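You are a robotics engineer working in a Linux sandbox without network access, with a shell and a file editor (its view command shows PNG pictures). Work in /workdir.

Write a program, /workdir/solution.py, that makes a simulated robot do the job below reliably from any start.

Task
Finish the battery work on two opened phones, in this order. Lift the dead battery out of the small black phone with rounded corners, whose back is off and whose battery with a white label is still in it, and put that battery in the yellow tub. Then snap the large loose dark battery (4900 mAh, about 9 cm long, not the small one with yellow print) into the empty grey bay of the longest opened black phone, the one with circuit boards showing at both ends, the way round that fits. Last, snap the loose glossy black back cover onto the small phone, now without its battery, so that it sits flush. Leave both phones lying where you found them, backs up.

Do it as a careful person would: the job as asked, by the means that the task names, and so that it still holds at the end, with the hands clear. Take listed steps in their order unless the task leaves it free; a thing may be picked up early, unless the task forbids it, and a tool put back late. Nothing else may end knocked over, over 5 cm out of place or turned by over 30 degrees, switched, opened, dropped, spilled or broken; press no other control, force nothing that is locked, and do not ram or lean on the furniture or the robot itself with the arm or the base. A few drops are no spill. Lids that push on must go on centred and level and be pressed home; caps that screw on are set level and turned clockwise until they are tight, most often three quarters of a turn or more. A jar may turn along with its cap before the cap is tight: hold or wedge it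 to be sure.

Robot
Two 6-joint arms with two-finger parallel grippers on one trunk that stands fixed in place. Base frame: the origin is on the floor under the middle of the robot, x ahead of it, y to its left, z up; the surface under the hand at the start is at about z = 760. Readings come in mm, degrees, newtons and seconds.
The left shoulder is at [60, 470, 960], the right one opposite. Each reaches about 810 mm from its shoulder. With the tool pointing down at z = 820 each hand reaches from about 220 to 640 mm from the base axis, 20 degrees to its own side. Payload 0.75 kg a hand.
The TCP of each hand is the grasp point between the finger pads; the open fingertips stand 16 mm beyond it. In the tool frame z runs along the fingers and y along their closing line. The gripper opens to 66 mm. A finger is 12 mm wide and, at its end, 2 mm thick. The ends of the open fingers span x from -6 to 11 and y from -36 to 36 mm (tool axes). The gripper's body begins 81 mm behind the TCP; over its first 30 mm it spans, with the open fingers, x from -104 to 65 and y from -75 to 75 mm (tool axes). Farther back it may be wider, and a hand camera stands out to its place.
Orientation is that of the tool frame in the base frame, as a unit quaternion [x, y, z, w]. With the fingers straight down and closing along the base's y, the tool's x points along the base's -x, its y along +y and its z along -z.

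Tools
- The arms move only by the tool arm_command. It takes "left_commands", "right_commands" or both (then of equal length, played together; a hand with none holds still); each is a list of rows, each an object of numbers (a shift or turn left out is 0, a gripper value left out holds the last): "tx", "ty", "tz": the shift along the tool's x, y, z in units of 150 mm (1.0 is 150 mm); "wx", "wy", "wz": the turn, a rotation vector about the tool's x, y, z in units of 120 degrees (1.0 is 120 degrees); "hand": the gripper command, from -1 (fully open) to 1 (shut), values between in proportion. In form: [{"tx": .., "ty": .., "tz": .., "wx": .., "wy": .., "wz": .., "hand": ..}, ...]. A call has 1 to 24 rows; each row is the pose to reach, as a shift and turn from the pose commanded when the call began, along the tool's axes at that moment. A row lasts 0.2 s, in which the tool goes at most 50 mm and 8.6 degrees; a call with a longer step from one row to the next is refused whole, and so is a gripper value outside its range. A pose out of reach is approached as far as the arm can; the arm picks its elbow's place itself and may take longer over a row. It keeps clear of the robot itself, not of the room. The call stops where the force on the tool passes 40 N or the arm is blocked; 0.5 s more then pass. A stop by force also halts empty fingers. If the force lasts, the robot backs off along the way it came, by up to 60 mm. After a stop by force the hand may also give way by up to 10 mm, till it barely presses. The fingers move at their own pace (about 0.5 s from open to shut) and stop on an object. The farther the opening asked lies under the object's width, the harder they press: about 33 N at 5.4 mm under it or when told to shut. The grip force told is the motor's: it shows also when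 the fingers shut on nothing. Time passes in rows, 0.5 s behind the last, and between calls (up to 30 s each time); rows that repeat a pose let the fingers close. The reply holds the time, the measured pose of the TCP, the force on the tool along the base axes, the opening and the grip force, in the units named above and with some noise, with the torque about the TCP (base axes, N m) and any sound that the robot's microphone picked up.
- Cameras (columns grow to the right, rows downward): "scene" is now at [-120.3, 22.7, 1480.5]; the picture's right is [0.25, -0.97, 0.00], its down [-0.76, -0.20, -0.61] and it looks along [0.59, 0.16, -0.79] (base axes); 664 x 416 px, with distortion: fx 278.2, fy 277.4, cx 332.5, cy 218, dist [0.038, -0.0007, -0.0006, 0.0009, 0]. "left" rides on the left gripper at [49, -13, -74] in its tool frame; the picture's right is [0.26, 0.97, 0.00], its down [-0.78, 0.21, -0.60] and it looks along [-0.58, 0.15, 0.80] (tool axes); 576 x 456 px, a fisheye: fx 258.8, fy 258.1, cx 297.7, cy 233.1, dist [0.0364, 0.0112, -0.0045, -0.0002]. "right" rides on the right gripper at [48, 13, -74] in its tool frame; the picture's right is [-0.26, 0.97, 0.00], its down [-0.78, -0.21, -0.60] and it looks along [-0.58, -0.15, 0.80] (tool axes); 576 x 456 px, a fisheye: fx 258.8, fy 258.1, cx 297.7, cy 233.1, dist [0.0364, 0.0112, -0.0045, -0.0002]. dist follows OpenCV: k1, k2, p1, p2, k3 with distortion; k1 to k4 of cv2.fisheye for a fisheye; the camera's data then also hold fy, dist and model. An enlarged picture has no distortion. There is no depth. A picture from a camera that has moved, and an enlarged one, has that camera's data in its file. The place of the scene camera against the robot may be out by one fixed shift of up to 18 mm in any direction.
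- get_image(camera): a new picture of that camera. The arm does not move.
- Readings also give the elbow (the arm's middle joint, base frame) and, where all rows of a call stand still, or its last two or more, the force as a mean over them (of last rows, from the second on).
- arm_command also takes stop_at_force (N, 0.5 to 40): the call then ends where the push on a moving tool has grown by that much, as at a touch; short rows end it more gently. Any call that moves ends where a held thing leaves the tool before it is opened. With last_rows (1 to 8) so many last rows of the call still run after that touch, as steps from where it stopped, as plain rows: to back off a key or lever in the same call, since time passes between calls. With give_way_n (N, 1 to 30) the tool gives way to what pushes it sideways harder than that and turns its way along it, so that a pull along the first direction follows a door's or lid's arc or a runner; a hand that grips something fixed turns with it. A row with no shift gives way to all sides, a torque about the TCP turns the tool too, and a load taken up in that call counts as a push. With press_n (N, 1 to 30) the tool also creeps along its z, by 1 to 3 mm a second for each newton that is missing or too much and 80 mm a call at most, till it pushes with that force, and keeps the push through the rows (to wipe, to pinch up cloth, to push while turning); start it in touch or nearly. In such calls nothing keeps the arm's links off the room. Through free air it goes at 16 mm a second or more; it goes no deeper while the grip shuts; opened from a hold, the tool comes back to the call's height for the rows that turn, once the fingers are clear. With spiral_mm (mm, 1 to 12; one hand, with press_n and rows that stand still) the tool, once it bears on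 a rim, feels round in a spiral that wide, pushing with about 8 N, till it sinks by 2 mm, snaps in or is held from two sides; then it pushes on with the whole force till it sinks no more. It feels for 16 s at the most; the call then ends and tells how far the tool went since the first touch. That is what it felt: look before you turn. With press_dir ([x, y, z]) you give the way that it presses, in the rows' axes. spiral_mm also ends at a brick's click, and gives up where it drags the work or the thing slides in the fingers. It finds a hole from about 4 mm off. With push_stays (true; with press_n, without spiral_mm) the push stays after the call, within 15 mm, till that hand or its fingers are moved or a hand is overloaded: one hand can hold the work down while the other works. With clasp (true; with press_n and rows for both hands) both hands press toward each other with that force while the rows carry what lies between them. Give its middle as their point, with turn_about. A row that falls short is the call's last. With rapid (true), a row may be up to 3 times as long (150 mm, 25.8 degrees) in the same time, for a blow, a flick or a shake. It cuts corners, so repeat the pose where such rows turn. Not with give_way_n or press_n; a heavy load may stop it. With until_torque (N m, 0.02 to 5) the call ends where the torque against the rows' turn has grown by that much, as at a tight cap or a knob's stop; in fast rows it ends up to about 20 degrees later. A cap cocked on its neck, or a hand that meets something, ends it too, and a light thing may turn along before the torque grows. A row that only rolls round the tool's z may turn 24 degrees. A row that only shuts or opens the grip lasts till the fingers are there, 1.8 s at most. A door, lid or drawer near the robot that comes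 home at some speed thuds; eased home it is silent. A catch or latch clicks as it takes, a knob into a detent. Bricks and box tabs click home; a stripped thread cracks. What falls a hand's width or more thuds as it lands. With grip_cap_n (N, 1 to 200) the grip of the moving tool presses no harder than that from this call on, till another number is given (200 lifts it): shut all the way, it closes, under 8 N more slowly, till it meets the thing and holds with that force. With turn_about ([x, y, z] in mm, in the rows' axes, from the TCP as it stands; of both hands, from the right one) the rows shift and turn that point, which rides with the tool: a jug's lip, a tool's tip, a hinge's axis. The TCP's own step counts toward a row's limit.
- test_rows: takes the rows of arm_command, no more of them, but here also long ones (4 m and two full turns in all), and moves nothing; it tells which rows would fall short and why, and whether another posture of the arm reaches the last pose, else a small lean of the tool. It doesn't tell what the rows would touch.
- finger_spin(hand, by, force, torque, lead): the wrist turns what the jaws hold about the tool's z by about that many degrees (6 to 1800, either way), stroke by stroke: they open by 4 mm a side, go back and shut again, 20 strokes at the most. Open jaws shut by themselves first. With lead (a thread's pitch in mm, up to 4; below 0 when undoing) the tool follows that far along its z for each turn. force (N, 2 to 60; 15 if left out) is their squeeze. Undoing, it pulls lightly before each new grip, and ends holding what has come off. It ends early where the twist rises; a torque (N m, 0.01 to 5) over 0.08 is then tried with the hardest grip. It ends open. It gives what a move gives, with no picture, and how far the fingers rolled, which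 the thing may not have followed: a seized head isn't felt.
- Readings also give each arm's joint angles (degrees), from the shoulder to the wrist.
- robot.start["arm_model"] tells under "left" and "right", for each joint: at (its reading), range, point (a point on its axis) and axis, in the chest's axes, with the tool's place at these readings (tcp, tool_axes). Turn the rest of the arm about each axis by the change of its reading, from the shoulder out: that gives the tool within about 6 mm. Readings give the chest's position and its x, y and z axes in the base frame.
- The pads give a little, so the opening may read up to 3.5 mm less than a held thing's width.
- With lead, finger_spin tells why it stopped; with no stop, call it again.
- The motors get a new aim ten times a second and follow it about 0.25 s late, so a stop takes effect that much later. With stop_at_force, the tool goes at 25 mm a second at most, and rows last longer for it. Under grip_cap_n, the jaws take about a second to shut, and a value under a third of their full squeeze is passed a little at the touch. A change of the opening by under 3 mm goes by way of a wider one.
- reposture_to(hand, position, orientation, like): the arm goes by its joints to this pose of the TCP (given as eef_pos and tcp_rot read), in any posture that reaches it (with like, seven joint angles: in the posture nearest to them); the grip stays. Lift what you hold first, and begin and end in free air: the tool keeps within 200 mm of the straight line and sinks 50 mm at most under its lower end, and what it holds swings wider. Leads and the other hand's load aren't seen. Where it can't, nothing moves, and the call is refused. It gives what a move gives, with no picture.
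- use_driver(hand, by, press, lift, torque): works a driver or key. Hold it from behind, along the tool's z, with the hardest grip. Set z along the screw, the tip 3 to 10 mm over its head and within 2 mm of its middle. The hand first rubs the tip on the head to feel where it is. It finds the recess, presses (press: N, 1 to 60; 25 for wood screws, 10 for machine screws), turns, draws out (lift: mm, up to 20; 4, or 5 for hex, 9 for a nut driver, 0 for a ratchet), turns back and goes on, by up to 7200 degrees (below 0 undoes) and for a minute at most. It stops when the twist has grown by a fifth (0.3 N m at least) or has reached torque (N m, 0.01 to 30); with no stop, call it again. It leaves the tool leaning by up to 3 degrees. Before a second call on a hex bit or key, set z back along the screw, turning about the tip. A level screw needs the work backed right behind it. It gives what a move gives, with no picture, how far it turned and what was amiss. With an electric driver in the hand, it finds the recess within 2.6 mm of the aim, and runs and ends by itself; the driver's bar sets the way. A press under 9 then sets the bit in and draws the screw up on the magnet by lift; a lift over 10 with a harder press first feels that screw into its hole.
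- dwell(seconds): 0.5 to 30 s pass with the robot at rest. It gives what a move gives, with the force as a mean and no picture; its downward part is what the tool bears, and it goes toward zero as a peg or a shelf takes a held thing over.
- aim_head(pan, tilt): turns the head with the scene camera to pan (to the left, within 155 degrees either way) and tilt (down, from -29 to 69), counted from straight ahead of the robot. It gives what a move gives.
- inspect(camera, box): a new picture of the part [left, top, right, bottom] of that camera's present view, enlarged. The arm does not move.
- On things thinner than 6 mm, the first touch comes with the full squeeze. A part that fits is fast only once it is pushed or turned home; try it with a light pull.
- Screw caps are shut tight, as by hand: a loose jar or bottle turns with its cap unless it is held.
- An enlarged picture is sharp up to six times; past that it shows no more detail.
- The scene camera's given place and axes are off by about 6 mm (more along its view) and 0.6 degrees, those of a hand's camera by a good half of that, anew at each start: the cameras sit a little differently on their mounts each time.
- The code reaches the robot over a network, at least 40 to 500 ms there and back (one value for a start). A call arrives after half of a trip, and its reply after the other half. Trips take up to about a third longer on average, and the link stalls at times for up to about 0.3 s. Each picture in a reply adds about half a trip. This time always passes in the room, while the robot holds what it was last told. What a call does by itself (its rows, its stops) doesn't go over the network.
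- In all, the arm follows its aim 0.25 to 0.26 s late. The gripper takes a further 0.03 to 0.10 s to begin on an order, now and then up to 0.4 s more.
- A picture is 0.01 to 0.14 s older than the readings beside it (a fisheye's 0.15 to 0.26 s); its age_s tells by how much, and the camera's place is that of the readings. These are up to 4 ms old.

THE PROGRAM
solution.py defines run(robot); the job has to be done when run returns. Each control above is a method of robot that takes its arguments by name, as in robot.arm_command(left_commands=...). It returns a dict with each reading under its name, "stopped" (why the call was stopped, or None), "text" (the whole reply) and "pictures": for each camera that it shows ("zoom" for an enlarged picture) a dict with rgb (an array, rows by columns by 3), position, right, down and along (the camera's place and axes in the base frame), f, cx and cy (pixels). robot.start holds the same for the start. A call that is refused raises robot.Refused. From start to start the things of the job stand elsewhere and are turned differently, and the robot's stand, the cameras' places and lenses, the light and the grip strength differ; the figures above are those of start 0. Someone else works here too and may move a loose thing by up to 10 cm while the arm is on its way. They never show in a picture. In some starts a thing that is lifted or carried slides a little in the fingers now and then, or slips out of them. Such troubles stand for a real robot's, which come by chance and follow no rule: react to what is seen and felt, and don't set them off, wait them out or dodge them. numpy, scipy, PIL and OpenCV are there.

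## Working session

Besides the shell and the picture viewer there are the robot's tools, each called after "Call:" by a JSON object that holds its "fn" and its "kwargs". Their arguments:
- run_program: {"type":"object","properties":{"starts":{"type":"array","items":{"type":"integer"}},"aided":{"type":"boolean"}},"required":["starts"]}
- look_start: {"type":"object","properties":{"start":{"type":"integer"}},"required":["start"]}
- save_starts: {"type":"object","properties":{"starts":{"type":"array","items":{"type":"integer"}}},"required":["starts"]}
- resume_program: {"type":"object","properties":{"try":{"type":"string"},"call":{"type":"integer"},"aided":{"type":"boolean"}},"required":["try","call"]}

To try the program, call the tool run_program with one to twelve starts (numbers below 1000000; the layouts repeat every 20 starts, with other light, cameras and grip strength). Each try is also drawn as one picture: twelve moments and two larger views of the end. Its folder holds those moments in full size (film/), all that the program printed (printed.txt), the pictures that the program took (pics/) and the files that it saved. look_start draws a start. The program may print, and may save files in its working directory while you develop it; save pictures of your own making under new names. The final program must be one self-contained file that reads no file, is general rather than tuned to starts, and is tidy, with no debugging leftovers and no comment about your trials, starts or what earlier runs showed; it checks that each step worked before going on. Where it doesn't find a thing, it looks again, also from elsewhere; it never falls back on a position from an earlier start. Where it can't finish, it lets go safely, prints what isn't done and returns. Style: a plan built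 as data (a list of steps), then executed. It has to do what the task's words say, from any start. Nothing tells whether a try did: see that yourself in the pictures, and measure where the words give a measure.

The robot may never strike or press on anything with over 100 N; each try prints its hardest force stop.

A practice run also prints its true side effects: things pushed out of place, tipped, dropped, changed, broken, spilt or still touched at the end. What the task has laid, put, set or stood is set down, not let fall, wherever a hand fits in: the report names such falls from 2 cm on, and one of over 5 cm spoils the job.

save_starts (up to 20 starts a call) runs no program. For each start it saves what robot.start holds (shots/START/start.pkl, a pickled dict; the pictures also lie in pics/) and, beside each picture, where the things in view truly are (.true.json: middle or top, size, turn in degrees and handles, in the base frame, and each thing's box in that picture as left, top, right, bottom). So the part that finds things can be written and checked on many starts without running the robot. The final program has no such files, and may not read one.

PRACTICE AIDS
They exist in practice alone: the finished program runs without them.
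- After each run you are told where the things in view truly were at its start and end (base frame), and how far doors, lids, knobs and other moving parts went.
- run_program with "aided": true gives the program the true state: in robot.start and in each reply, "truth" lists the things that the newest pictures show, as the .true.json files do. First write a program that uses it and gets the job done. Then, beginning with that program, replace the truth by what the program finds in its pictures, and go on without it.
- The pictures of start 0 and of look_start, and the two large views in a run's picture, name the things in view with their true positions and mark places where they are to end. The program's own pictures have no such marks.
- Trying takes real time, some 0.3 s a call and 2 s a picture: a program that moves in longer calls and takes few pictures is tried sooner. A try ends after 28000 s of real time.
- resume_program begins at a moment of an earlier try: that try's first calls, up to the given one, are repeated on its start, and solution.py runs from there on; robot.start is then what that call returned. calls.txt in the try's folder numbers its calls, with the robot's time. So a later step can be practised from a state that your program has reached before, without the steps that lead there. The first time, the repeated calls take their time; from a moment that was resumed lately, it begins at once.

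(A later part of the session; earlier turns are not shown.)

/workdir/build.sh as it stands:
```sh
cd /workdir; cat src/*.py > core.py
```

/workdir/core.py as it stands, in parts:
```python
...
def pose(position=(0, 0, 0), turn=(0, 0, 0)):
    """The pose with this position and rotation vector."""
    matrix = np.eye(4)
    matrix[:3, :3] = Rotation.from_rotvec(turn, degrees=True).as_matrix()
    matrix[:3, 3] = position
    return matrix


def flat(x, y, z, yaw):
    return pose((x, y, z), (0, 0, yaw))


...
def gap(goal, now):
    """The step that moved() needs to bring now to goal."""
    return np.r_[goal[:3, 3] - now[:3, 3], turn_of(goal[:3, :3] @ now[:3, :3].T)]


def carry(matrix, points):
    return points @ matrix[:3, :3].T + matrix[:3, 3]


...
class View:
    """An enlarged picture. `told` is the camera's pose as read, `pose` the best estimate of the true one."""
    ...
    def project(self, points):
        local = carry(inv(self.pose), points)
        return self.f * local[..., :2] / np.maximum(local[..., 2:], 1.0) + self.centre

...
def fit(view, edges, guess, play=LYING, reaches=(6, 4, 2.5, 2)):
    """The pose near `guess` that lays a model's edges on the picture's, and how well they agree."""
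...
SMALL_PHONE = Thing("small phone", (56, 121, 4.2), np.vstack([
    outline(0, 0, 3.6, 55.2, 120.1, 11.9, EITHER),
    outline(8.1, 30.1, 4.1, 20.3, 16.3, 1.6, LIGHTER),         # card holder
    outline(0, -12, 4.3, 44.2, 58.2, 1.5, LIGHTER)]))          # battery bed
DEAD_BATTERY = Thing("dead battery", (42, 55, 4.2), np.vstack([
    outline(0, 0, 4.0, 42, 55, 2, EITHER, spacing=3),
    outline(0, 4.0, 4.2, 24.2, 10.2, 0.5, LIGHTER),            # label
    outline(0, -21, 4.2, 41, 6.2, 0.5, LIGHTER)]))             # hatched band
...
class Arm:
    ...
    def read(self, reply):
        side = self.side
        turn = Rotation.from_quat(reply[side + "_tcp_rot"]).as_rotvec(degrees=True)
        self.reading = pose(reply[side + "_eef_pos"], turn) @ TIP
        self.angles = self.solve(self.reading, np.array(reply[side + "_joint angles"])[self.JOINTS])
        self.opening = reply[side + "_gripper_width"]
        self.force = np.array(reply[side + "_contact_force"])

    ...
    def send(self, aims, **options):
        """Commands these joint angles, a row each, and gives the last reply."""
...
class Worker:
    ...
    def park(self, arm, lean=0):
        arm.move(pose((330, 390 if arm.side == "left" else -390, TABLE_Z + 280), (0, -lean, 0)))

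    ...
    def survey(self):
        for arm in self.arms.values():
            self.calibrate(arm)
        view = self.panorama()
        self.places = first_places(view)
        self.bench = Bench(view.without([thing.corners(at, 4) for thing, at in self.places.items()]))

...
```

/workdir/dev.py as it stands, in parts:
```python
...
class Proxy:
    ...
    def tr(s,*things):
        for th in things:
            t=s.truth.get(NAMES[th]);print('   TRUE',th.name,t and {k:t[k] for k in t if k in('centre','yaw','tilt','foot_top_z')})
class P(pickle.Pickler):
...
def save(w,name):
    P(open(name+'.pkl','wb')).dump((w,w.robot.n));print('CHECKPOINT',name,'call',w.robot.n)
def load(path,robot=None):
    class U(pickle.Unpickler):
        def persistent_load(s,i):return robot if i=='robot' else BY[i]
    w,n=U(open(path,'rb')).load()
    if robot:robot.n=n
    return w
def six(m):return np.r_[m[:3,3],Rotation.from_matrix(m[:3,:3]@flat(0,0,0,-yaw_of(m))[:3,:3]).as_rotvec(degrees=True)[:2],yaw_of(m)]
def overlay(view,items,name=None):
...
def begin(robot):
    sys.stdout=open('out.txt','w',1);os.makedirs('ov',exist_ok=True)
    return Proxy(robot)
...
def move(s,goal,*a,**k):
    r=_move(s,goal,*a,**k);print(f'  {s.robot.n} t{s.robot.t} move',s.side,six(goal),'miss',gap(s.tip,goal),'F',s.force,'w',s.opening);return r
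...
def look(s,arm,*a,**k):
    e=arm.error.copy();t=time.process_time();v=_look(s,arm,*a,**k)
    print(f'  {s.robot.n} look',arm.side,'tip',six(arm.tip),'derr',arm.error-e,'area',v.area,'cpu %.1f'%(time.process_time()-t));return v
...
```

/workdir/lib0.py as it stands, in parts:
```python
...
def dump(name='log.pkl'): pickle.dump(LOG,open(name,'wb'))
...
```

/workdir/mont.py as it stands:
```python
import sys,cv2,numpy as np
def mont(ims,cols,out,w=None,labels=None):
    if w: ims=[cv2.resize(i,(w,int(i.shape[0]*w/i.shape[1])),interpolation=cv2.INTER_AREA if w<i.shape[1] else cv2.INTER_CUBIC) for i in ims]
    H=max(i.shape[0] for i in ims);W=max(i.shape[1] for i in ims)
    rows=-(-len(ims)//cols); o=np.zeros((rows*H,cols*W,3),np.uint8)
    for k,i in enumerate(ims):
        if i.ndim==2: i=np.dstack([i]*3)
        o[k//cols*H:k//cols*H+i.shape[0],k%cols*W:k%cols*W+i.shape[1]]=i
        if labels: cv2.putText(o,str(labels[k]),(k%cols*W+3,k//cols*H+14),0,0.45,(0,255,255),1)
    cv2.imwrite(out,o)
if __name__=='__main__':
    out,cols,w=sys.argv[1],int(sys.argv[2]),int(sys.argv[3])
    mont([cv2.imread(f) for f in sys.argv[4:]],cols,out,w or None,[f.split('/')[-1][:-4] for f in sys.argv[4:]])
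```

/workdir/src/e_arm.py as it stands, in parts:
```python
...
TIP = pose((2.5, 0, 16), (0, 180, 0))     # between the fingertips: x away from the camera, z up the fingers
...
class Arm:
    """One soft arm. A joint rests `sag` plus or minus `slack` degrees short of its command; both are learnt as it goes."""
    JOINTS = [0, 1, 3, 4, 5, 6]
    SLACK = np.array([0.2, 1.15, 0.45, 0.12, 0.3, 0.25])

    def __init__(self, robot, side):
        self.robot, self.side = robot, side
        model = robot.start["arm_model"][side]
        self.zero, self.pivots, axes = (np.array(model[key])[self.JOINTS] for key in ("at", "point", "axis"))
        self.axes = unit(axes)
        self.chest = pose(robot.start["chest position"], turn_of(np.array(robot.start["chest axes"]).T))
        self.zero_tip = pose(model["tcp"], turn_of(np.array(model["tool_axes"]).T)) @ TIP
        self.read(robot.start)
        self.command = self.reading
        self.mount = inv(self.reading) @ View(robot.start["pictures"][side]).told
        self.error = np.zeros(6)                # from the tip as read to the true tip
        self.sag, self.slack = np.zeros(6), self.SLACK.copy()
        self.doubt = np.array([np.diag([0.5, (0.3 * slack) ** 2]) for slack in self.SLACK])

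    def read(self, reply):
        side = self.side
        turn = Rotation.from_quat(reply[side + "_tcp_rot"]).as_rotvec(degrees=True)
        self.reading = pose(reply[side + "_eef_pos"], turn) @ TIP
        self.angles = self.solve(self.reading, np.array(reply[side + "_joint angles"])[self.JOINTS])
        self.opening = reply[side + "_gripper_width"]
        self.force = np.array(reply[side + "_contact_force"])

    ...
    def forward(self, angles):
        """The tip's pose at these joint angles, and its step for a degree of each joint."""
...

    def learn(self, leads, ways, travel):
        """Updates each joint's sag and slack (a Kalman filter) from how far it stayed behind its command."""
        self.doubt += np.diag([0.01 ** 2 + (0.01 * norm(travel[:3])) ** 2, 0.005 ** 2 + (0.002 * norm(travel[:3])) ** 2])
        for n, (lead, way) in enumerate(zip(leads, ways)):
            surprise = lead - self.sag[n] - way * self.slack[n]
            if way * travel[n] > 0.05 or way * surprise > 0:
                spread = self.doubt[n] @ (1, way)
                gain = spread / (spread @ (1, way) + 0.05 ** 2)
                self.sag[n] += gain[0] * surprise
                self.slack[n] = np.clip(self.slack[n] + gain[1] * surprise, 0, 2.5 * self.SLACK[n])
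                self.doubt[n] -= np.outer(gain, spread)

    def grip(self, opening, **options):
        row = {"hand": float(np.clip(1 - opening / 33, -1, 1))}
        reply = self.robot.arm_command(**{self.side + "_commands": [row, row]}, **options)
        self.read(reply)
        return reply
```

```bash
cd /workdir && cat > solution.py <<'E'
import sys; sys.path.insert(0,'/workdir')
from dev import *
def run(robot):
    robot=begin(robot)
    w=load('/workdir/runs/012_start5/a.pkl',robot);arm=w.arms['left']
    q0=arm.angles.copy();c=q0+[0.1,-.2,.2,-.25,-.3,.1];out=[]
    def go(tag,u,n=1):
        r=arm.send([c+x for x in u]*n);out.append((tag,u[-1],arm.angles-q0,arm.force,r['left_ft_torque'],robot.t))
    go('z',[np.zeros(6)],5)
    E=np.eye(6)
    for k in range(8):go('p',[E[1]*.8*(-1)**(k//2)]*3+[E[1]*0])
    for j,a in((2,1.),(4,1.),(1,1.6)):
        for x in np.r_[np.linspace(0,1,6)[1:],np.linspace(1,-1,11)[1:],np.linspace(-1,0,6)[1:]]:go(j,[E[j]*a*x],2)
    for o in out:print(o[0],o[1][[1,2,4]],o[2],o[3],o[4],o[5])
E
```

```text
(no output)
```

Call:
{"fn": "resume_program", "kwargs": {"try": "012_start5", "call": 17}}

```text
start 5: the program ran to its end; ended at 102 s after 69 calls; force stops 0; side effects: none; picture: runs/013_start5/film.png
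truly, at the start (base frame, mm): black smartphone middle [410.0, 50.0, 762.0], turned -90.0 degrees; old phone battery middle [398.0, 50.0, 766.0], turned -90.0 degrees; yellow dead cell tub middle [370.0, -90.0, 790.0], turned -90.0 degrees; opened smartphone middle [398.0, -337.0, 764.0], turned 95.0 degrees; black back cover middle [270.0, 70.0, 763.0], turned 0.0 degrees; steel screw tray middle [525.0, 120.0, 766.0], turned -86.0 degrees; large phone battery middle [260.0, -250.0, 762.0], turned 0.0 degrees; red socket switch middle [550.0, 303.0, 798.0], turned to -12.0 degrees (shut -12.0, open 12.0); white tablet middle [639.0, -125.0, 773.0], turned -95.0 degrees; black tablet middle [652.0, -135.0, 764.0], turned -93.0 degrees
truly, at the end (base frame, mm): black smartphone middle [410.0, 50.0, 762.0], turned -90.0 degrees; old phone battery middle [398.0, 50.0, 766.0], turned -90.0 degrees; yellow dead cell tub middle [370.0, -90.0, 790.0], turned -90.0 degrees; opened smartphone middle [398.0, -337.0, 764.0], turned 95.0 degrees; black back cover middle [270.0, 70.0, 763.0], turned 0.0 degrees; steel screw tray middle [525.0, 120.0, 766.0], turned -86.0 degrees; white tablet middle [639.0, -125.0, 773.0], turned -95.0 degrees; red socket switch middle [550.0, 303.0, 798.0], turned to -12.0 degrees (shut -12.0, open 12.0); black tablet middle [652.0, -135.0, 764.0], turned -93.0 degrees; large phone battery middle [260.0, -250.0, 762.0], turned 0.0 degrees; purple wire middle [774.0, 56.0, 762.0]; white phone frame middle [577.0, -320.0, 764.0], turned -63.0 degrees; stripped donor phone middle [750.0, 200.0, 763.0], turned -15.0 degrees; main circuit board middle [590.0, -469.0, 761.0], turned -91.0 degrees; toothbrush middle [630.0, -500.0, 768.0],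 turned 86.0 degrees
truly, parts that move: red socket switch turns from -12 (shut) to 12 (open) degrees: -12 at the start, -12 to -12 on the way, -12 at the end
```

```bash
cd /workdir && d=$(ls -d runs/* | tail -1); echo $d; cat $d/out.txt | sed 's/  */ /g'
```

```text
runs/013_start5
z [0. 0. 0.] [ 0. 0. -0.23 -0.07 0.32 0.02] [-10.4 11.9 -2.2] [-0.19, -0.06, -0.02] 27.6
p [0. 0. 0.] [ 0.03 0.05 0.45 -0.05 -0.25 0.03] [ 4.1 -3. 0.4] [0.25, 0.32, -0.01] 29.1
p [0. 0. 0.] [ 0.02 0.02 0.25 -0.07 -0.18 0.04] [ 0.6 -1.1 0.3] [0.17, 0.17, -0.03] 30.5
p [0. 0. 0.] [ 0.06 0.07 -0. -0.16 -0.05 0.09] [-6.6 8.2 -3.5] [-0.3, -0.15, 0.04] 31.9
p [0. 0. 0.] [ 0.01 0.03 0.04 -0.11 -0.3 0.03] [ 0.1 0.7 -0.7] [-0.37, -0.17, 0.0] 33.4
p [0. 0. 0.] [ 0.04 0.04 0.02 -0.18 -0.2 0.07] [-6.5 9.5 -1.9] [-0.26, -0.16, -0.02] 34.8
p [0. 0. 0.] [ 0.03 0.14 0.12 -0.16 -0.24 0.05] [-6.1 9.2 -3. ] [-0.33, -0.2, -0.02] 36.2
p [0. 0. 0.] [ 0.03 0.15 0.13 -0.02 -0.44 -0.09] [ 0.3 0.3 -0.8] [-0.31, -0.12, 0.01] 37.8
p [0. 0. 0.] [ 0.03 0.16 -0.07 -0.14 0.09 -0.06] [-12.3 17.3 -4.4] [-0.3, -0.14, -0.01] 39.2
2 [0. 0.2 0. ] [ 0.03 0.2 -0.15 -0.14 0.14 -0.06] [-0.5 0.5 0.6] [0.13, 0.19, 0.0] 40.3
2 [0. 0.4 0. ] [ 0.05 0.07 0.31 -0.16 -0.36 -0.03] [ 4.9 -6.2 -0.3] [-0.2, -0.08, -0.02] 41.3
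2 [0. 0.6 0. ] [ 0.06 0.21 0.07 -0.14 -0.1 -0.04] [ 8.1 -9.4 -0.2] [-0.11, 0.01, -0.03] 42.3
2 [0. 0.8 0. ] [ 0.11 0.13 1.2 -0.2 -0.32 0.03] [-4.2 5.8 -4. ] [-0.3, -0.13, 0.01] 43.4
2 [0. 1. 0.] [ 0.11 0.16 1.12 -0.2 -0.28 0.02] [ 6.8 -7.8 0.9] [0.21, 0.26, 0.03] 44.4
2 [0. 0.8 0. ] [ 0.11 0.15 1.11 -0.2 -0.26 0.02] [-5.7 8.8 -3.9] [-0.22, -0.14, -0.03] 45.4
2 [0. 0.6 0. ] [ 0.08 0.13 1.1 -0.11 -0.16 -0.02] [-8.8 11.4 -4.4] [-0.35, -0.15, -0.02] 46.5
2 [0. 0.4 0. ] [ 0.07 0.09 0.76 -0.08 -0.18 -0.03] [-0.1 0. -0.6] [0.16, 0.22, 0.02] 47.5
2 [0. 0.2 0. ] [ 0.09 0.25 0.03 -0.1 0.22 -0.01] [-12.1 16. -5.4] [-0.32, -0.17, -0.03] 48.5
2 [0. 0. 0.] [ 0.07 0.23 -0.2 -0.12 0.32 -0.03] [-8.3 10.6 -1.4] [0.08, 0.19, 0.06] 49.5
2 [-0. -0.2 -0. ] [ 0.07 0.17 -0.18 -0.14 0.19 -0.02] [-12.6 15.6 -3.6] [-0.18, -0.02, 0.01] 50.6
2 [-0. -0.4 -0. ] [ 0.08 0.09 -0.37 -0.18 0.14 -0. ] [-6.4 7.9 -1. ] [-0.08, 0.04, 0.0] 51.8
2 [-0. -0.6 -0. ] [ 0.05 0.08 -0.43 -0.11 0.11 -0.05] [-4.4 5.9 -1.8] [0.17, 0.25, 0.02] 52.8
2 [-0. -0.8 -0. ] [ 0.05 0.01 -0.67 -0.17 -0.05 -0.03] [-1.3 1.4 0.4] [0.22, 0.29, -0.01] 53.8
2 [-0. -1. -0.] [ 0.06 0.05 -0.84 -0.17 0.07 -0.03] [-11.9 16.8 -4.3] [-0.37, -0.17, -0.01] 54.9
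2 [-0. -0.8 -0. ] [ 0.09 0.07 -0.93 -0.19 -0.01 0.01] [ 5.4 -5.8 2.4] [0.23, 0.31, -0.01] 55.9
2 [-0. -0.6 -0. ] [ 0.1 0.19 -0.72 -0.17 -0.19 0.01] [ 0.6 0.2 -1.4] [-0.28, -0.2, -0.04] 56.9
2 [-0. -0.4 -0. ] [ 0.11 0.1 -0.4 -0.25 -0.32 -0.08] [ 12.6 -15.1 2.7] [0.27, 0.3, 0.05] 58.0
2 [-0. -0.2 -0. ] [ 0.11 0.06 -0.32 -0.25 -0.37 -0.07] [ 7.5 -8.8 1.8] [-0.1, 0.01, 0.03] 59.0
2 [0. 0. 0.] [ 0.11 0.07 0.3 -0.18 -0.51 0.02] [ 6.3 -7.4 -1.6] [-0.24, -0.14, -0.02] 60.0
4 [0. 0. 0.2] [ 0.14 0.11 0.27 -0.25 -0.42 0.07] [ 12.3 -15.3 0.9] [-0.09, 0.02, -0.02] 61.1
4 [0. 0. 0.4] [ 0.15 0.14 0.17 -0.21 -0.04 -0.04] [ 4. -4.8 -0.3] [-0.16, -0.04, 0.01] 62.1
4 [0. 0. 0.6] [ 0.12 0.04 0.38 -0.17 0.17 -0.08] [-6.1 7.7 -2.8] [-0.29, -0.16, -0.02] 63.1
4 [0. 0. 0.8] [ 0.12 0.04 0.46 -0.17 0.09 -0.08] [ 12.2 -16.3 1.7] [0.25, 0.34, -0.02] 64.2
4 [0. 0. 1.] [ 0.17 0.02 0.44 -0.27 0.63 -0.01] [-6. 8.6 -4.8] [-0.27, -0.15, -0.01] 65.2
4 [0. 0. 0.8] [ 0.17 0.05 0.35 -0.27 0.69 -0.02] [-6.2 8.4 -3.3] [-0.3, -0.15, 0.05] 66.3
4 [0. 0. 0.6] [ 0.17 0.02 0.36 -0.29 0.55 -0.01] [ 3.2 -4.3 0. ] [0.24, 0.26, -0.02] 67.3
4 [0. 0. 0.4] [ 0.15 -0.06 0.5 -0.22 0.4 0.07] [-3.3 2.8 -1.3] [0.07, 0.14, 0.02] 68.3
4 [0. 0. 0.2] [ 0.14 0.08 0.22 -0.12 0.04 0.05] [ 6.9 -9.4 0.9] [0.33, 0.15, 0.02] 69.4
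4 [0. 0. 0.] [ 0.12 0.02 0.19 -0.14 -0.04 0.03] [-11.2 12.4 -3.3] [-0.16, -0.22, 0.0] 70.4
4 [-0. -0. -0.2] [ 0.12 0.01 0.17 -0.09 -0.25 0.02] [ 3.6 -3.9 0.8] [0.18, 0.31, -0.01] 71.4
4 [-0. -0. -0.4] [ 0.15 -0.02 0.21 -0.18 -0.33 0.07] [-6.2 7. -1.7] [-0.06, 0.1, 0.01] 72.5
4 [-0. -0. -0.6] [ 0.15 -0.05 0.24 -0.2 -0.49 0.06] [-2.7 3. -0.3] [0.25, 0.26, 0.05] 73.5
4 [-0. -0. -0.8] [ 0.12 -0.07 0.23 -0.13 -0.55 0.02] [-9.4 11.7 -2.7] [0.01, 0.13, 0.01] 74.5
4 [-0. -0. -1.] [ 0.1 0.04 0.02 -0.1 -0.86 -0. ] [-0.8 1.2 0.4] [0.24, 0.3, 0.01] 75.6
4 [-0. -0. -0.8] [ 0.13 0.07 -0.03 -0.19 -0.91 0.05] [ 2.9 -5.1 0.5] [0.21, 0.29, 0.0] 76.7
4 [-0. -0. -0.6] [ 0.13 0.04 0.01 -0.19 -0.93 0.04] [1.3 1.6 0.2] [-0.32, -0.17, -0.02] 77.7
4 [-0. -0. -0.4] [ 0.13 0.03 0.04 -0.19 -0.94 0.05] [-0.3 0.9 -0.8] [-0.28, -0.17, 0.01] 78.7
4 [-0. -0. -0.2] [ 0.11 -0.09 0.27 0.01 -0.76 -0.01] [-3.2 3.9 -1.4] [-0.21, -0.09, -0.03] 79.8
4 [0. 0. 0.] [ 0.12 -0.01 0.13 -0.06 -0.6 0.02] [-1. 1. -0.9] [-0.33, -0.17, 0.0] 80.8
1 [0.32 0. 0. ] [ 0.11 0.02 0.2 -0.05 0.03 -0.11] [-8.9 10.4 -1.1] [-0.11, 0.02, 0.07] 81.8
1 [0.64 0. 0. ] [ 0.08 -0.03 0.3 0. -0.27 -0.04] [-5.5 6.5 0.8] [0.09, 0.16, 0.02] 82.9
1 [0.96 0. 0. ] [ 0.1 0.32 -0.14 -0.05 0.07 -0. ] [-14.2 16.2 -1.5] [-0.14, -0.08, 0.02] 83.9
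1 [1.28 0. 0. ] [ 0.09 0.53 -0.2 -0.03 0.09 -0.02] [-9.3 11.8 0.5] [-0.03, 0.05, 0.01] 84.9
1 [1.6 0. 0. ] [ 0.09 0.61 -0.12 -0.07 -0.41 0.1 ] [ 3.7 -5.1 5.8] [0.24, 0.23, 0.02] 85.9
1 [1.28 0. 0. ] [ 0.08 0.55 0.07 -0.03 -0.21 -0.03] [-13.9 17.1 -0.8] [-0.29, -0.22, 0.02] 87.0
1 [0.96 0. 0. ] [ 0.09 0.55 -0.02 -0.05 -0.27 -0.02] [ 6.1 -6.2 4.9] [0.24, 0.28, -0.01] 88.0
1 [0.64 0. 0. ] [ 0.09 0.63 -0.15 -0.03 -0.06 -0.03] [-4.7 7.2 -1.3] [-0.32, -0.18, 0.0] 89.0
1 [0.32 0. 0. ] [ 0.11 0.61 -0.14 -0.1 0.03 0.01] [-1.3 1.7 -2.4] [-0.33, -0.2, 0.02] 90.1
1 [0. 0. 0.] [ 0.11 0.5 0.07 -0.12 -0.22 0.02] [ 5.7 -6.5 -1. ] [-0.05, 0.07, 0.01] 91.1
1 [-0.32 -0. -0. ] [ 0.13 0.59 0.08 -0.19 -0.23 -0.07] [ 15. -19.6 0.2] [0.18, 0.22, 0.0] 92.3
1 [-0.64 -0. -0. ] [ 0.08 0.42 0.39 -0.1 -0.31 -0.02] [-6.1 8.3 -6.4] [-0.32, -0.16, -0.01] 93.4
1 [-0.96 -0. -0. ] [ 0.09 0.46 0.1 -0.03 -0.15 -0.02] [ 0.9 -1.8 -5.2] [0.03, -0.04, -0.04] 94.4
1 [-1.28 -0. -0. ] [ 0.1 0.2 0.14 -0.16 -0.31 0.01] [ 17.8 -22.3 -1.7] [0.21, 0.26, 0.0] 95.4
1 [-1.6 -0. -0. ] [ 0.13 0.13 -0.03 -0.16 -0.08 0.04] [ 7.4 -10.4 -6.2] [-0.33, -0.15, -0.03] 96.5
1 [-1.28 -0. -0. ] [ 0.16 0.05 0.06 -0.25 -0.16 -0.02] [ 10.7 -13.3 -3. ] [0.18, 0.21, 0.0] 97.5
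1 [-0.96 -0. -0. ] [ 0.11 0.03 -0.01 -0.07 0.07 0.01] [ 0.8 -0.6 -4.1] [0.07, -0.11, 0.04] 98.5
1 [-0.64 -0. -0. ] [ 0.1 0.02 -0. -0.04 -0.34 -0.01] [ 10.7 -13.4 -1.2] [0.01, 0.07, -0.04] 99.6
1 [-0.32 -0. -0. ] [ 0.13 0.05 0.02 -0.13 -0.46 0.03] [ 13.9 -15.4 1.6] [0.22, 0.33, -0.03] 100.6
1 [0. 0. 0.] [ 0.13 0.01 0.09 -0.11 -0.33 0.03] [-2.4 3.1 -1.9] [-0.31, -0.16, 0.0] 101.7
```

```bash
cd /workdir && cat > solution.py <<'E'
import sys; sys.path.insert(0,'/workdir')
from dev import *
def run(robot):
    robot=begin(robot)
    w=load('/workdir/runs/012_start5/a.pkl',robot);arm=w.arms['left']
    q0=arm.angles.copy();c=q0+[0.1,-.2,.2,-.25,-.3,.1]
    arm.send([c]*8)
    def test(tag,f,n=10,show=0):
        Q=[];P=[];F=[]
        for i in range(n):
            r=f(i);arm.read(r);Q.append(arm.angles-q0);P.append(arm.reading[:3,3]);F.append(arm.force)
            if show:print(robot.t,Q[-1],P[-1],F[-1])
        print(tag,'dq rms',np.diff(Q,axis=0).std(0),'q sd',np.std(Q,0),'p sd',np.std(P,0),'F sd',np.std(F,0))
    cmd=lambda rows,**k:robot.arm_command(left_commands=rows,**k)
    test('dwell',lambda i:robot.dwell(seconds=.5),show=1)
    test('zero',lambda i:cmd([dict(tx=0)]*2))
    for a in(.01,.1,.5,2):
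        test(f'back {a}',lambda i:cmd([dict(tz=a/150),dict(tz=0)]),show=a==.5)
    test('dwell',lambda i:robot.dwell(seconds=.5),6,show=1)
    test('back 2 hold',lambda i:cmd([dict(tz=2/150)]+[dict(tz=0)]*8))
    test('saf',lambda i:cmd([dict(tz=2/150),dict(tz=0)],stop_at_force=39))
    test('other',lambda i:robot.arm_command(right_commands=[dict(tz=2/150),dict(tz=0)]))
E
```

```text
(no output)
```

Call:
{"fn": "resume_program", "kwargs": {"try": "012_start5", "call": 17}}

```text
start 5: the program ran to its end; ended at 144 s after 97 calls; force stops 0; side effects: none; picture: runs/014_start5/film.png
truly, at the start (base frame, mm): black smartphone middle [410.0, 50.0, 762.0], turned -90.0 degrees; old phone battery middle [398.0, 50.0, 766.0], turned -90.0 degrees; yellow dead cell tub middle [370.0, -90.0, 790.0], turned -90.0 degrees; opened smartphone middle [398.0, -337.0, 764.0], turned 95.0 degrees; black back cover middle [270.0, 70.0, 763.0], turned 0.0 degrees; steel screw tray middle [525.0, 120.0, 766.0], turned -86.0 degrees; large phone battery middle [260.0, -250.0, 762.0], turned 0.0 degrees; red socket switch middle [550.0, 303.0, 798.0], turned to -12.0 degrees (shut -12.0, open 12.0); white tablet middle [639.0, -125.0, 773.0], turned -95.0 degrees; black tablet middle [652.0, -135.0, 764.0], turned -93.0 degrees
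truly, at the end (base frame, mm): black smartphone middle [410.0, 50.0, 762.0], turned -90.0 degrees; old phone battery middle [398.0, 50.0, 766.0], turned -90.0 degrees; yellow dead cell tub middle [370.0, -90.0, 790.0], turned -90.0 degrees; opened smartphone middle [398.0, -337.0, 764.0], turned 95.0 degrees; black back cover middle [270.0, 70.0, 763.0], turned 0.0 degrees; steel screw tray middle [525.0, 120.0, 766.0], turned -86.0 degrees; white tablet middle [639.0, -125.0, 773.0], turned -95.0 degrees; red socket switch middle [550.0, 303.0, 798.0], turned to -12.0 degrees (shut -12.0, open 12.0); black tablet middle [652.0, -135.0, 764.0], turned -93.0 degrees; large phone battery middle [260.0, -250.0, 762.0], turned 0.0 degrees; purple wire middle [774.0, 56.0, 762.0]; white phone frame middle [577.0, -320.0, 764.0], turned -63.0 degrees; stripped donor phone middle [750.0, 200.0, 763.0], turned -15.0 degrees; main circuit board middle [590.0, -469.0, 761.0], turned -91.0 degrees; toothbrush middle [630.0, -500.0, 768.0], turned 86.0 degrees
truly, parts that move: red socket switch turns from -12 (shut) to 12 (open) degrees: -12 at the start, -12 to -12 on the way, -12 at the end
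```

```bash
cd /workdir && d=$(ls -d runs/* | tail -1); echo $d; cat $d/out.txt | sed 's/  */ /g'
```

```text
runs/014_start5
29.4 [ 0.03 0.08 -0.41 -0.07 0.43 -0.07] [392.84 39.11 861.54] [-7.1 10.3 -1.7]
30.5 [ 0.04 0.09 -0.46 -0.07 0.46 -0.06] [392.84 39.01 861.64] [-7. 9.4 -1.7]
31.6 [ 0.02 0.02 -0.36 -0. 0.33 -0.09] [392.84 38.88 861.74] [-6.7 8.4 -0.8]
32.8 [ 0.02 0.04 -0.41 -0. 0.37 -0.09] [392.84 38.78 861.84] [-7. 7.8 -1.4]
33.9 [ 0.05 0.06 -0.48 -0. 0.42 -0.07] [392.74 38.58 862.04] [-4.4 7.4 -0.7]
35.1 [ 0.08 0.01 -0.4 -0.09 0.33 -0.01] [392.78 38.48 862.14] [-4.2 6.5 -0.8]
36.2 [ 0.09 0.03 -0.44 -0.09 0.34 -0.01] [392.78 38.38 862.14] [-4.7 5.8 -1.2]
37.3 [ 0.1 0.05 -0.48 -0.09 0.36 -0. ] [392.78 38.28 862.14] [-4.1 6.9 0. ]
38.5 [ 0.1 0.05 -0.49 -0.09 0.38 -0. ] [392.78 38.28 862.24] [-4.5 4.9 0.3]
39.6 [ 0.1 0.07 -0.53 -0.09 0.4 0.01] [392.78 38.18 862.24] [-3.3 4.2 -0.1]
dwell dq rms [0.01 0.03 0.06 0.04 0.06 0.02] q sd [0.03 0.02 0.05 0.04 0.04 0.04] p sd [0.04 0.31 0.24] F sd [1.39 1.82 0.67]
zero dq rms [0. 0.01 0.02 0. 0.02 0. ] q sd [0.01 0.01 0.04 0. 0.03 0.01] p sd [0.09 0.03 0.11] F sd [0.86 0.66 0.52]
back 0.01 dq rms [0.01 0.03 0.05 0.02 0.05 0.02] q sd [0.01 0.03 0.05 0.02 0.04 0.02] p sd [0.05 0.04 0.07] F sd [0.58 0.45 0.57]
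back 0.1 dq rms [0.02 0.04 0.07 0.04 0.08 0.05] q sd [0.02 0.03 0.05 0.03 0.06 0.06] p sd [0.13 0.08 0.08] F sd [4.82 6.05 1.55]
71.8 [ 0.1 0.12 -0.56 -0.09 0.37 0. ] [392.88 38.08 861.84] [-4.4 4.6 -0.1]
72.8 [ 0.09 0.14 -0.58 -0.09 0.37 -0. ] [392.98 38.08 861.74] [ 2.8 -3.1 1.5]
73.8 [ 0.12 0.23 -0.73 -0.16 0.51 0.03] [392.98 38.11 861.64] [ 2.3 -2.5 1.4]
74.9 [ 0.08 0.27 -0.68 -0.07 0.5 -0.02] [392.84 38.31 861.04] [ 2.7 -4.9 1.1]
75.9 [ 0.08 0.28 -0.66 -0.07 0.47 -0.02] [392.84 38.31 860.84] [ 6.6 -8.2 3.3]
76.9 [ 0.09 0.28 -0.44 -0.14 0.34 0. ] [392.64 38.84 859.74] [ 8.1 -11.4 2.2]
78.0 [ 0.09 0.26 -0.39 -0.14 0.31 -0. ] [392.64 38.94 859.64] [-1.6 2.5 -1.4]
79.0 [ 0.08 0.28 -0.42 -0.14 0.32 -0.01] [392.74 38.94 859.64] [ 5.8 -7.2 1.4]
80.0 [ 0.08 0.24 -0.34 -0.14 0.27 -0.01] [392.64 39.04 859.54] [ 4.5 -7.2 0.8]
81.0 [ 0.07 0.23 -0.29 -0.14 0.24 -0.02] [392.64 39.14 859.44] [ 5.1 -6.3 1.5]
back 0.5 dq rms [0.02 0.03 0.09 0.04 0.07 0.02] q sd [0.01 0.05 0.15 0.03 0.09 0.02] p sd [0.13 0.42 0.95] F sd [3.6 4.66 1.2 ]
back 2 dq rms [0.01 0.02 0.08 0.03 0.11 0.02] q sd [0.02 0.02 0.11 0.03 0.1 0.02] p sd [0.12 0.27 0.7 ] F sd [5.22 6.69 1.57]
92.5 [ 0.11 0.21 -0.62 -0.16 0.43 0.02] [392.98 38.31 861.34] [-6.1 7.9 -0.9]
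93.6 [ 0.09 0.27 -0.76 -0.16 0.51 0. ] [393.28 38.21 861.44] [-5.3 6.6 -1.7]
94.8 [ 0.09 0.27 -0.77 -0.16 0.52 0. ] [393.28 38.21 861.54] [-4.3 6.6 -1.8]
95.9 [ 0.09 0.28 -0.82 -0.16 0.56 0.01] [393.28 38.11 861.64] [-4.9 5.2 -1.8]
97.0 [ 0.07 0.2 -0.66 -0.09 0.39 0.09] [393.28 38.07 861.64] [-4.5 5.9 -1.5]
98.2 [ 0.08 0.22 -0.71 -0.09 0.43 0.09] [393.28 37.97 861.74] [-3.7 6.4 -1.2]
dwell dq rms [0.01 0.05 0.1 0.03 0.08 0.03] q sd [0.01 0.03 0.07 0.03 0.06 0.04] p sd [0.11 0.11 0.13] F sd [0.76 0.82 0.33]
back 2 hold dq rms [0.01 0.04 0.09 0.02 0.1 0.06] q sd [0.01 0.03 0.25 0.03 0.21 0.05] p sd [0.23 0.41 1.39] F sd [4.94 6.19 1.82]
saf dq rms [0.01 0.03 0.12 0.01 0.13 0.01] q sd [0.01 0.04 0.13 0.01 0.12 0.01] p sd [0.17 0.23 0.86] F sd [7.5 9.12 1.93]
other dq rms [0.01 0.03 0.06 0.04 0.06 0.02] q sd [0.01 0.05 0.09 0.03 0.11 0.02] p sd [0.04 0.1 0. ] F sd [0.37 0.69 0.45]
```

```bash
cd /workdir && python3 - <<'E'
s=open('src/e_arm.py').read()
old=s[s.index("    def read(self, reply):"):s.index("        self.opening = reply")]
new='''    def read(self, reply):
        side = self.side
        angles = np.array(reply[side + "_joint angles"])[self.JOINTS]
        tip, rates = self.forward(angles)
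        self.angles = angles + np.linalg.pinv(rates[:3]) @ (reply[side + "_eef_pos"] - (tip @ inv(TIP))[:3, 3])
        self.reading = self.forward(self.angles)[0]
'''
s=s.replace(old,new)
s=s.replace("SLACK = np.array([0.2, 1.15, 0.45, 0.12, 0.3, 0.25])","SLACK = np.array([0.15, 1.1, 0.35, 0.1, 0.25, 0.15])\n    SCATTER = np.array([0.08, 0.15, 0.25, 0.12, 0.25, 0.12])")
s=s.replace("np.diag([0.5, (0.3 * slack) ** 2])","np.diag([0.2, (0.2 * slack) ** 2])")
s=s.replace("+ 0.05 ** 2)","+ self.SCATTER[n] ** 2)")
s=s.replace("0.005 ** 2 + (0.002 * norm(travel[:3])) ** 2","(0.0005 * norm(travel[:3])) ** 2")
s=s.replace("        self.command = self.reading\n","        self.command = flat(*self.reading[:3, 3], 0)\n")
s=s.replace('''    def learn(self''','''    def nudge(self, goal, within):
        """A small correction, made by as few joints as will do, since each joint that moves adds its scatter."""
        miss, rates = gap(goal, self.tip) / within, self.forward(self.angles)[1] / within[:, None]
        choices = []
        for used in product((0, 1), repeat=6):
            step = np.linalg.pinv(rates * used) @ miss * used
            choices.append((norm(miss - rates @ step) ** 2 + 0.3 * norm(rates * used * self.SCATTER) ** 2 + 0.1 * step @ step, step))
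        step = min(choices, key=lambda choice: choice[0])[1]
        before, rest = self.angles, self.angles + step + self.sag
        aim = rest + np.sign(step) * self.slack
        self.send([aim, aim, aim, rest])
        self.learn(aim - self.angles, np.sign(step), self.angles - before)

    def learn(self''')
open('src/e_arm.py','w').write(s)
s=open('dev.py').read()
s+='''
_nudge=Arm.nudge
def nudge(s,goal,*a,**k):
    r=_nudge(s,goal,*a,**k);print(f'    {s.robot.n} nudge miss',gap(s.tip,goal),'F',s.force);return r
Arm.nudge=nudge
'''
open('dev.py','w').write(s)
E
sh build.sh; cat > solution.py <<'E'
import sys; sys.path.insert(0,'/workdir')
from dev import *
def run(robot):
    robot=begin(robot)
    w=Worker(robot);w.survey();arm=w.arms['left']
    th=DEAD_BATTERY
    def see():
        v=w.look(arm,60 if not arm.error.any() else 25);at,sc=fit(v,th.edges,w.places[th]);print('   fit',gap(at,w.places[th]),sc);w.places[th]=at;overlay(v,[(th.edges,at)],f'ov/{robot.n}.png')
    G=lambda h:w.places[th]@flat(0,0,h,90)
    arm.grip(54);arm.move(G(100));see()
    W=np.array([.5,.5,1,1,1,.7])
    for h in(25,12,25,12):
        arm.move(G(h));see()
        for i in range(4):arm.nudge(G(h),W)
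    arm.move(G(0.5));see();save(w,'a')
    print(arm.grip(0)['text']);see();robot.tr(th,SMALL_PHONE)
    w.held[th]=inv(arm.tip)@w.places[th]
    for h in (8,25):
        arm.move(G(h));v=w.look(arm);robot.tr(th,SMALL_PHONE)
        at,sc=fit(v,th.edges,arm.tip@w.held[th],np.array([30,30,30,30,30,30.]));print('held',six(inv(arm.tip)@at),sc);overlay(v,[(th.edges,at)],f'ov/{robot.n}.png')
    save(w,'b')
E
```

```text
(no output)
```

Call:
{"fn": "run_program", "kwargs": {"starts": [5], "aided": true}}

```text
start 5: the program ran to its end; ended at 69 s after 49 calls; force stops 0; side effects: black phone was pushed out of place; old battery is still touched; picture: runs/015_start5/film.png
truly, at the start (base frame, mm): black smartphone middle [410.0, 50.0, 762.0], turned -90.0 degrees; old phone battery middle [398.0, 50.0, 766.0], turned -90.0 degrees; yellow dead cell tub middle [370.0, -90.0, 790.0], turned -90.0 degrees; opened smartphone middle [398.0, -337.0, 764.0], turned 95.0 degrees; black back cover middle [270.0, 70.0, 763.0], turned 0.0 degrees; steel screw tray middle [525.0, 120.0, 766.0], turned -86.0 degrees; large phone battery middle [260.0, -250.0, 762.0], turned 0.0 degrees; red socket switch middle [550.0, 303.0, 798.0], turned to -12.0 degrees (shut -12.0, open 12.0); white tablet middle [639.0, -125.0, 773.0], turned -95.0 degrees; black tablet middle [652.0, -135.0, 764.0], turned -93.0 degrees
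truly, at the end (base frame, mm): black smartphone middle [408.0, 53.0, 782.0], turned -90.0 degrees; old phone battery middle [396.0, 53.0, 786.0], turned -90.0 degrees; yellow dead cell tub middle [370.0, -90.0, 790.0], turned -90.0 degrees; opened smartphone middle [398.0, -337.0, 764.0], turned 95.0 degrees; black back cover middle [270.0, 70.0, 763.0], turned 0.0 degrees; steel screw tray middle [525.0, 120.0, 766.0], turned -86.0 degrees; white tablet middle [639.0, -125.0, 773.0], turned -95.0 degrees; black tablet middle [652.0, -135.0, 764.0], turned -93.0 degrees; large phone battery middle [260.0, -250.0, 762.0], turned 0.0 degrees; purple wire middle [774.0, 56.0, 762.0]; stripped donor phone middle [750.0, 200.0, 763.0], turned -15.0 degrees; white phone frame middle [577.0, -320.0, 764.0], turned -63.0 degrees; main circuit board middle [590.0, -469.0, 761.0], turned -91.0 degrees; toothbrush middle [630.0, -500.0, 768.0], turned 86.0 degrees
truly, parts that move: red socket switch turns from -12 (shut) to 12 (open) degrees: -12 at the start, -12 to -12 on the way, -12 at the end
```

```bash
cd /workdir && d=$(ls -d runs/* | tail -1); echo $d; cat $d/out.txt | sed 's/  */ /g'; python3 mont.py v/a.png 4 420 $(ls $d/ov/*.png | tail -4)
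```

```text
runs/015_start5
 2 t5.2 move left [ 330. 390. 1040. 0. -21. 0.] miss [-0.23 0.36 4.86 -0.44 0.14 -0.18] F [0. 0.9 1.6] w 40.0
 5 t10.0 move right [ 330. -390. 1040. 0. -21. 0.] miss [-0.85 0.89 2.36 0.34 0.14 0.17] F [0.5 0.3 1.5] w 40.0
[('yellow tub', 0.73), ('dead battery', 0.94), ('long phone', 0.71), ('small phone', 0.91), ('large battery', 1.0)]
0.8426689652592337 [ 0. 0. 1.12 -0.07 -0.21 -0. ]
 16 t26.9 move left [400.73 44.07 864.2 0. -0. 0.19] miss [-7.82 0.3 -9.55 1.09 1.06 0.3 ] F [-9.8 12.4 -2.3] w 54.0
 17 look left tip [395.51 42.14 854.16 2.25 1.54 0.56] derr [ 2.6 -2.24 -0.49 1.17 0.48 0.03] area 20853 cpu 0.3
 fit [-0.2 0.2 0. 0. -0. -0.09] 0.8993681619653119
 18 t30.1 move left [400.53 44.28 789.2 0. -0. 0.1 ] miss [ 0.14 -1.43 2.58 0.1 -0.08 0.1 ] F [-12.3 16. -1. ] w 54.0
 19 look left tip [400.91 42.71 791.31 0.02 0.07 0.15] derr [ 0.24 -0.14 -0.47 -0.07 0.15 -0.05] area 10973 cpu 0.1
 fit [ 0.14 -0.06 -0. 0. 0. 0.01] 0.8284778432822058
 20 nudge miss [ 0.38 -0.13 0.6 0.32 -0.04 -0.08] F [-8.3 10.3 -1.2]
 21 nudge miss [ 0.46 -0.31 0.91 0.3 -0.05 -0.09] F [-8. 9.4 -1.6]
 22 nudge miss [ 0.56 -0.21 -0.59 0.29 -0.07 -0.08] F [ 5.1 -7.6 0. ]
 23 nudge miss [ 0.52 -0.34 -0.49 0.16 0.07 -0.03] F [-1.6 1.8 0.8]
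 24 t38.2 move left [400.67 44.21 776.2 0. -0. 0.11] miss [-0.36 1.04 -0.29 0.13 0.04 -0.01] F [-11.5 16. -0.4] w 54.0
 25 look left tip [399.88 45.36 775.98 0.13 0.01 0.07] derr [-0.43 0.12 0.07 0.01 -0.02 -0.04] area 8490 cpu 0.1
 fit [-0.09 0.01 -0. -0. 0. 0.01] 0.8902195817752107
 26 nudge miss [ 1.27 -1.06 -0.94 -0.56 -0.56 -0.04] F [ 3.2 -5.5 0.5]
 27 nudge miss [-0.68 0.04 -0.92 -0.24 -0.06 -0.06] F [ 4.4 -4.4 0.8]
 28 nudge miss [-0.91 0.69 -0.82 -0.1 0.05 -0.05] F [-8.6 10.3 -2.1]
 29 nudge miss [-0.36 -0.08 -0.62 -0.27 -0.09 -0.05] F [ 3.2 -5.4 0.6]
 30 t46.4 move left [400.57 44.22 789.2 0. -0. 0.12] miss [-1.46 1.69 -2.21 0.27 0.24 -0.11] F [-4.7 6. -1.9] w 54.0
 31 look left tip [399.24 46.11 787.42 0.32 0.33 0.11] derr [0.13 0.2 0.43 0.05 0.1 0.1 ] area 9978 cpu 0.1
 fit [ 0.06 0.01 -0. 0. 0. 0.04] 0.8640093712314152
 32 nudge miss [ 0.53 0.16 0.4 -0.05 -0.08 -0.08] F [ 8.7 -10.3 -1. ]
 33 nudge miss [ 0.64 0.04 0.3 -0.09 -0.12 -0.08] F [ 4.5 -5.9 -0.8]
 34 nudge miss [ 0.64 0.04 0.3 -0.09 -0.12 -0.08] F [ 1.3 -1.4 -1.2]
 35 nudge miss [ 0.74 -0.06 0.5 -0.12 -0.14 -0.08] F [-8.6 11.4 -2.3]
 36 t54.5 move left [400.63 44.24 776.2 0. -0. 0.15] miss [-1.31 -0.14 -0.9 -0.01 0.07 0.04] F [ 5.8 -7.5 -1.3] w 54.0
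 37 look left tip [399.23 43.96 775.1 -0.05 -0.05 0.03] derr [-0.09 -0.14 -0.21 -0.03 -0.13 -0.16] area 8127 cpu 0.1
 fit [-0.1 0.04 -0. -0. 0. -0.06] 0.9059946878140802
 38 nudge miss [-0.11 0.01 -0.72 0.07 -0.41 0.15] F [ 10. -10.3 -1.5]
 39 nudge miss [-0.05 -0.2 -0.81 -0.1 -0.34 -0.32] F [-0.4 0.8 -2.7]
 40 nudge miss [ 0.39 -0.46 -0.72 -0.23 -0.42 0.02] F [ 4.6 -5.9 -0.2]
 41 nudge miss [ 0.29 -0.06 -0.72 -0.16 -0.37 0.04] F [ 6.3 -8. -0.3]
 42 t62.6 move left [400.54 44.27 764.7 0. 0. 0.09] miss [ 1.66 1.88 1.9 -0.07 0.02 0.11] F [ 1.5 -0.1 -0.8] w 54.0
 43 look left tip [402.28 46.08 766.66 -0.03 0.1 0.27] derr [ 0.08 -0.07 0.06 0.03 0.08 0.07] area 7280 cpu 0.1
 fit [ 0.09 -0.05 -0. -0. 0. 0.01] 0.8688168475784335
CHECKPOINT a call 43
time_s: 64.7
left_eef_pos: [401.9, 48.9, 783.6]
left_tcp_rot: [-0.003, 1.0, -0.01, 0.004]
left_contact_force: [-8.8, 11.6, 0.3]
left_mean force: [-4.01, 5.36, 0.14]
left_ft_torque: [-0.34, -0.18, 0.07]
left_gripper_width: 40.8
left_finger_force: 32.8
left_joint angles: [50.8, 49.4, 0.0, 65.6, 0.4, 63.9, 50.9]
left_elbow: [228.0, 263.0, 1109.9]
right_eef_pos: [324.8, -389.7, 1057.3]
right_tcp_rot: [-0.002, 0.984, 0.0, 0.18]
right_contact_force: [0.4, 1.3, 0.4]
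right_mean force: [0.42, -0.09, 0.07]
right_ft_torque: [0.0, 0.01, -0.02]
right_gripper_width: 40.0
right_finger_force: 0.0
right_joint angles: [22.4, -28.3, 0.0, 119.8, -8.2, 69.4, 23.7]
right_elbow: [-22.8, -503.9, 1252.1]
left joints allow a turn about the tool's z of: [220.0, -120.0]
chest position: [0.0, -0.0, 959.9]
chest axes: [[1.0, 0.0, 0.0], [0.0, 1.0, 0.0], [0.0, 0.0, 1.0]]
head pan, tilt: [-3.9, 53.9]
 45 look left tip [402.05 46.2 766.89 0.2 0.13 0.25] derr [-0.01 -0.1 -0.07 0.13 -0.05 -0.02] area 6746 cpu 0.1
 fit [-0.36 2.1 -0. -0. 0. -0.16] 0.9208692130786476
 TRUE dead battery {'centre': [398.0, 52.0, 767.0], 'yaw': -90.0, 'tilt': 0, 'foot_top_z': [764.0, 769.0]}
 TRUE small phone {'centre': [410.0, 52.0, 762.0], 'yaw': -90.0, 'tilt': 0, 'foot_top_z': [760.0, 765.0]}
 46 t66.8 move left [400.26 46.33 772.2 0. 0. -0.05] miss [-0.01 -0.55 -4.41 0.08 0.17 0.02] F [ 4.9 -6. -2.3] w 40.8
 47 look left tip [400.3 45.9 767.85 0.02 0.18 -0. ] derr [ 0.05 0.13 0.06 -0.06 0.01 0.03] area 6562 cpu 0.1
 TRUE dead battery {'centre': [396.0, 52.0, 768.0], 'yaw': -90.0, 'tilt': 0, 'foot_top_z': [765.0, 770.0]}
 TRUE small phone {'centre': [408.0, 52.0, 763.0], 'yaw': -90.0, 'tilt': 0, 'foot_top_z': [761.0, 766.0]}
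held [ -1.79 0.14 -2.74 -0.05 0.12 -90.28] 0.933323538771604
 48 t69.1 move left [400.26 46.33 789.2 0. 0. -0.05] miss [-0.3 0.66 -2.55 0.38 0.36 0. ] F [-9.5 11.2 -3.9] w 40.8
 49 look left tip [399.94 46.69 786.42 0.43 0.35 -0.07] derr [-0.03 -0.3 -0.23 0.05 -0.02 -0.02] area 7330 cpu 0.1
 TRUE dead battery {'centre': [396.0, 53.0, 786.0], 'yaw': -90.0, 'tilt': 1, 'foot_top_z': [784.0, 789.0]}
 TRUE small phone {'centre': [407.0, 53.0, 782.0], 'yaw': -90.0, 'tilt': 1, 'foot_top_z': [779.0, 785.0]}
held [ -1.75 0.15 -2.81 0.15 -0.03 -90.2 ] 0.9391036763884383
CHECKPOINT b call 49
```

View /workdir/v/a.png

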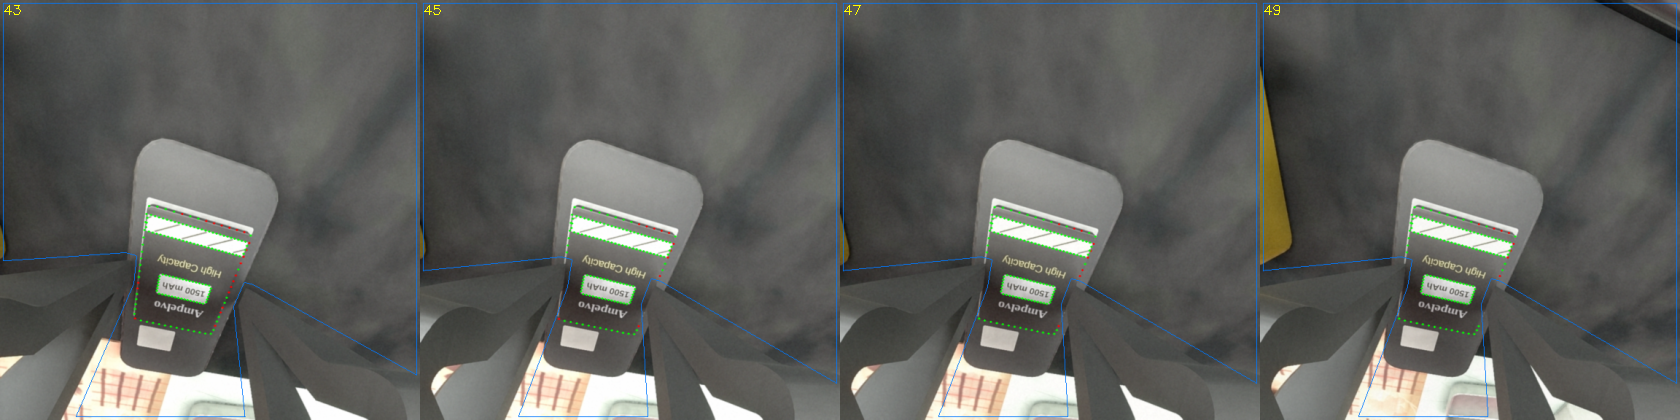

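```bash
cd /workdir && cat > solution.py <<'E'
import sys; sys.path.insert(0,'/workdir')
from dev import *
def run(robot):
    robot=begin(robot)
    w=Worker(robot);L,R=w.arms['left'],w.arms['right']
    w.park(R);L.grip(0);robot.aim_head(pan=20,tilt=45);out=[]
    whole=robot.get_image(camera='scene')['pictures']['scene'];V=View(whole)
    for yaw in(0,45,90,-90,-180):
        # tool axis square to the line of sight
        g=flat(300,200,990,22)@pose(turn=(0,42,0))@flat(0,0,0,yaw);L.move(g)
        u=V.project(carry(L.tip,np.array([0,0,110.])));b=np.r_[u-(80,50),u+(80,50)].round().astype(int).tolist()
        b=np.r_[u-(112,70),u+(112,70)].round().astype(int).tolist()
        out.append((L.tip,robot.inspect(camera='scene',box=b)['pictures']['zoom']))
    pickle.dump(out,open('g.pkl','wb'))
E
cat > t3.py <<'E'
from dev import *
from mont import mont
import glob
ims=[]
for tip,p in pickle.load(open(sorted(glob.glob('runs/*/g.pkl'))[-1],'rb')):
    v=View(p);im=cv2.resize((255*(p['rgb'][:,:,::-1]/255.)**.7).astype(np.uint8),None,fx=1.6,fy=1.6,interpolation=cv2.INTER_CUBIC)
    s=inv(tip)@v.pose;ax=0 if abs(s[1,3])>abs(s[0,3]) else 1
    for z in range(0,221,20):
        for a in range(-100,101,20):
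            q=np.zeros(3);q[ax]=a;q[2]=z;u=v.project(carry(tip,q))*1.6
            cv2.circle(im,tuple(u.round().astype(int)),2 if z%100==0 or a==0 else 1,(0,255,255) if a>0 else (0,255,0),-1)
    ims.append(im[:,250:820])
mont(ims,3,'v/a.png')
E
```

```text
(no output)
```

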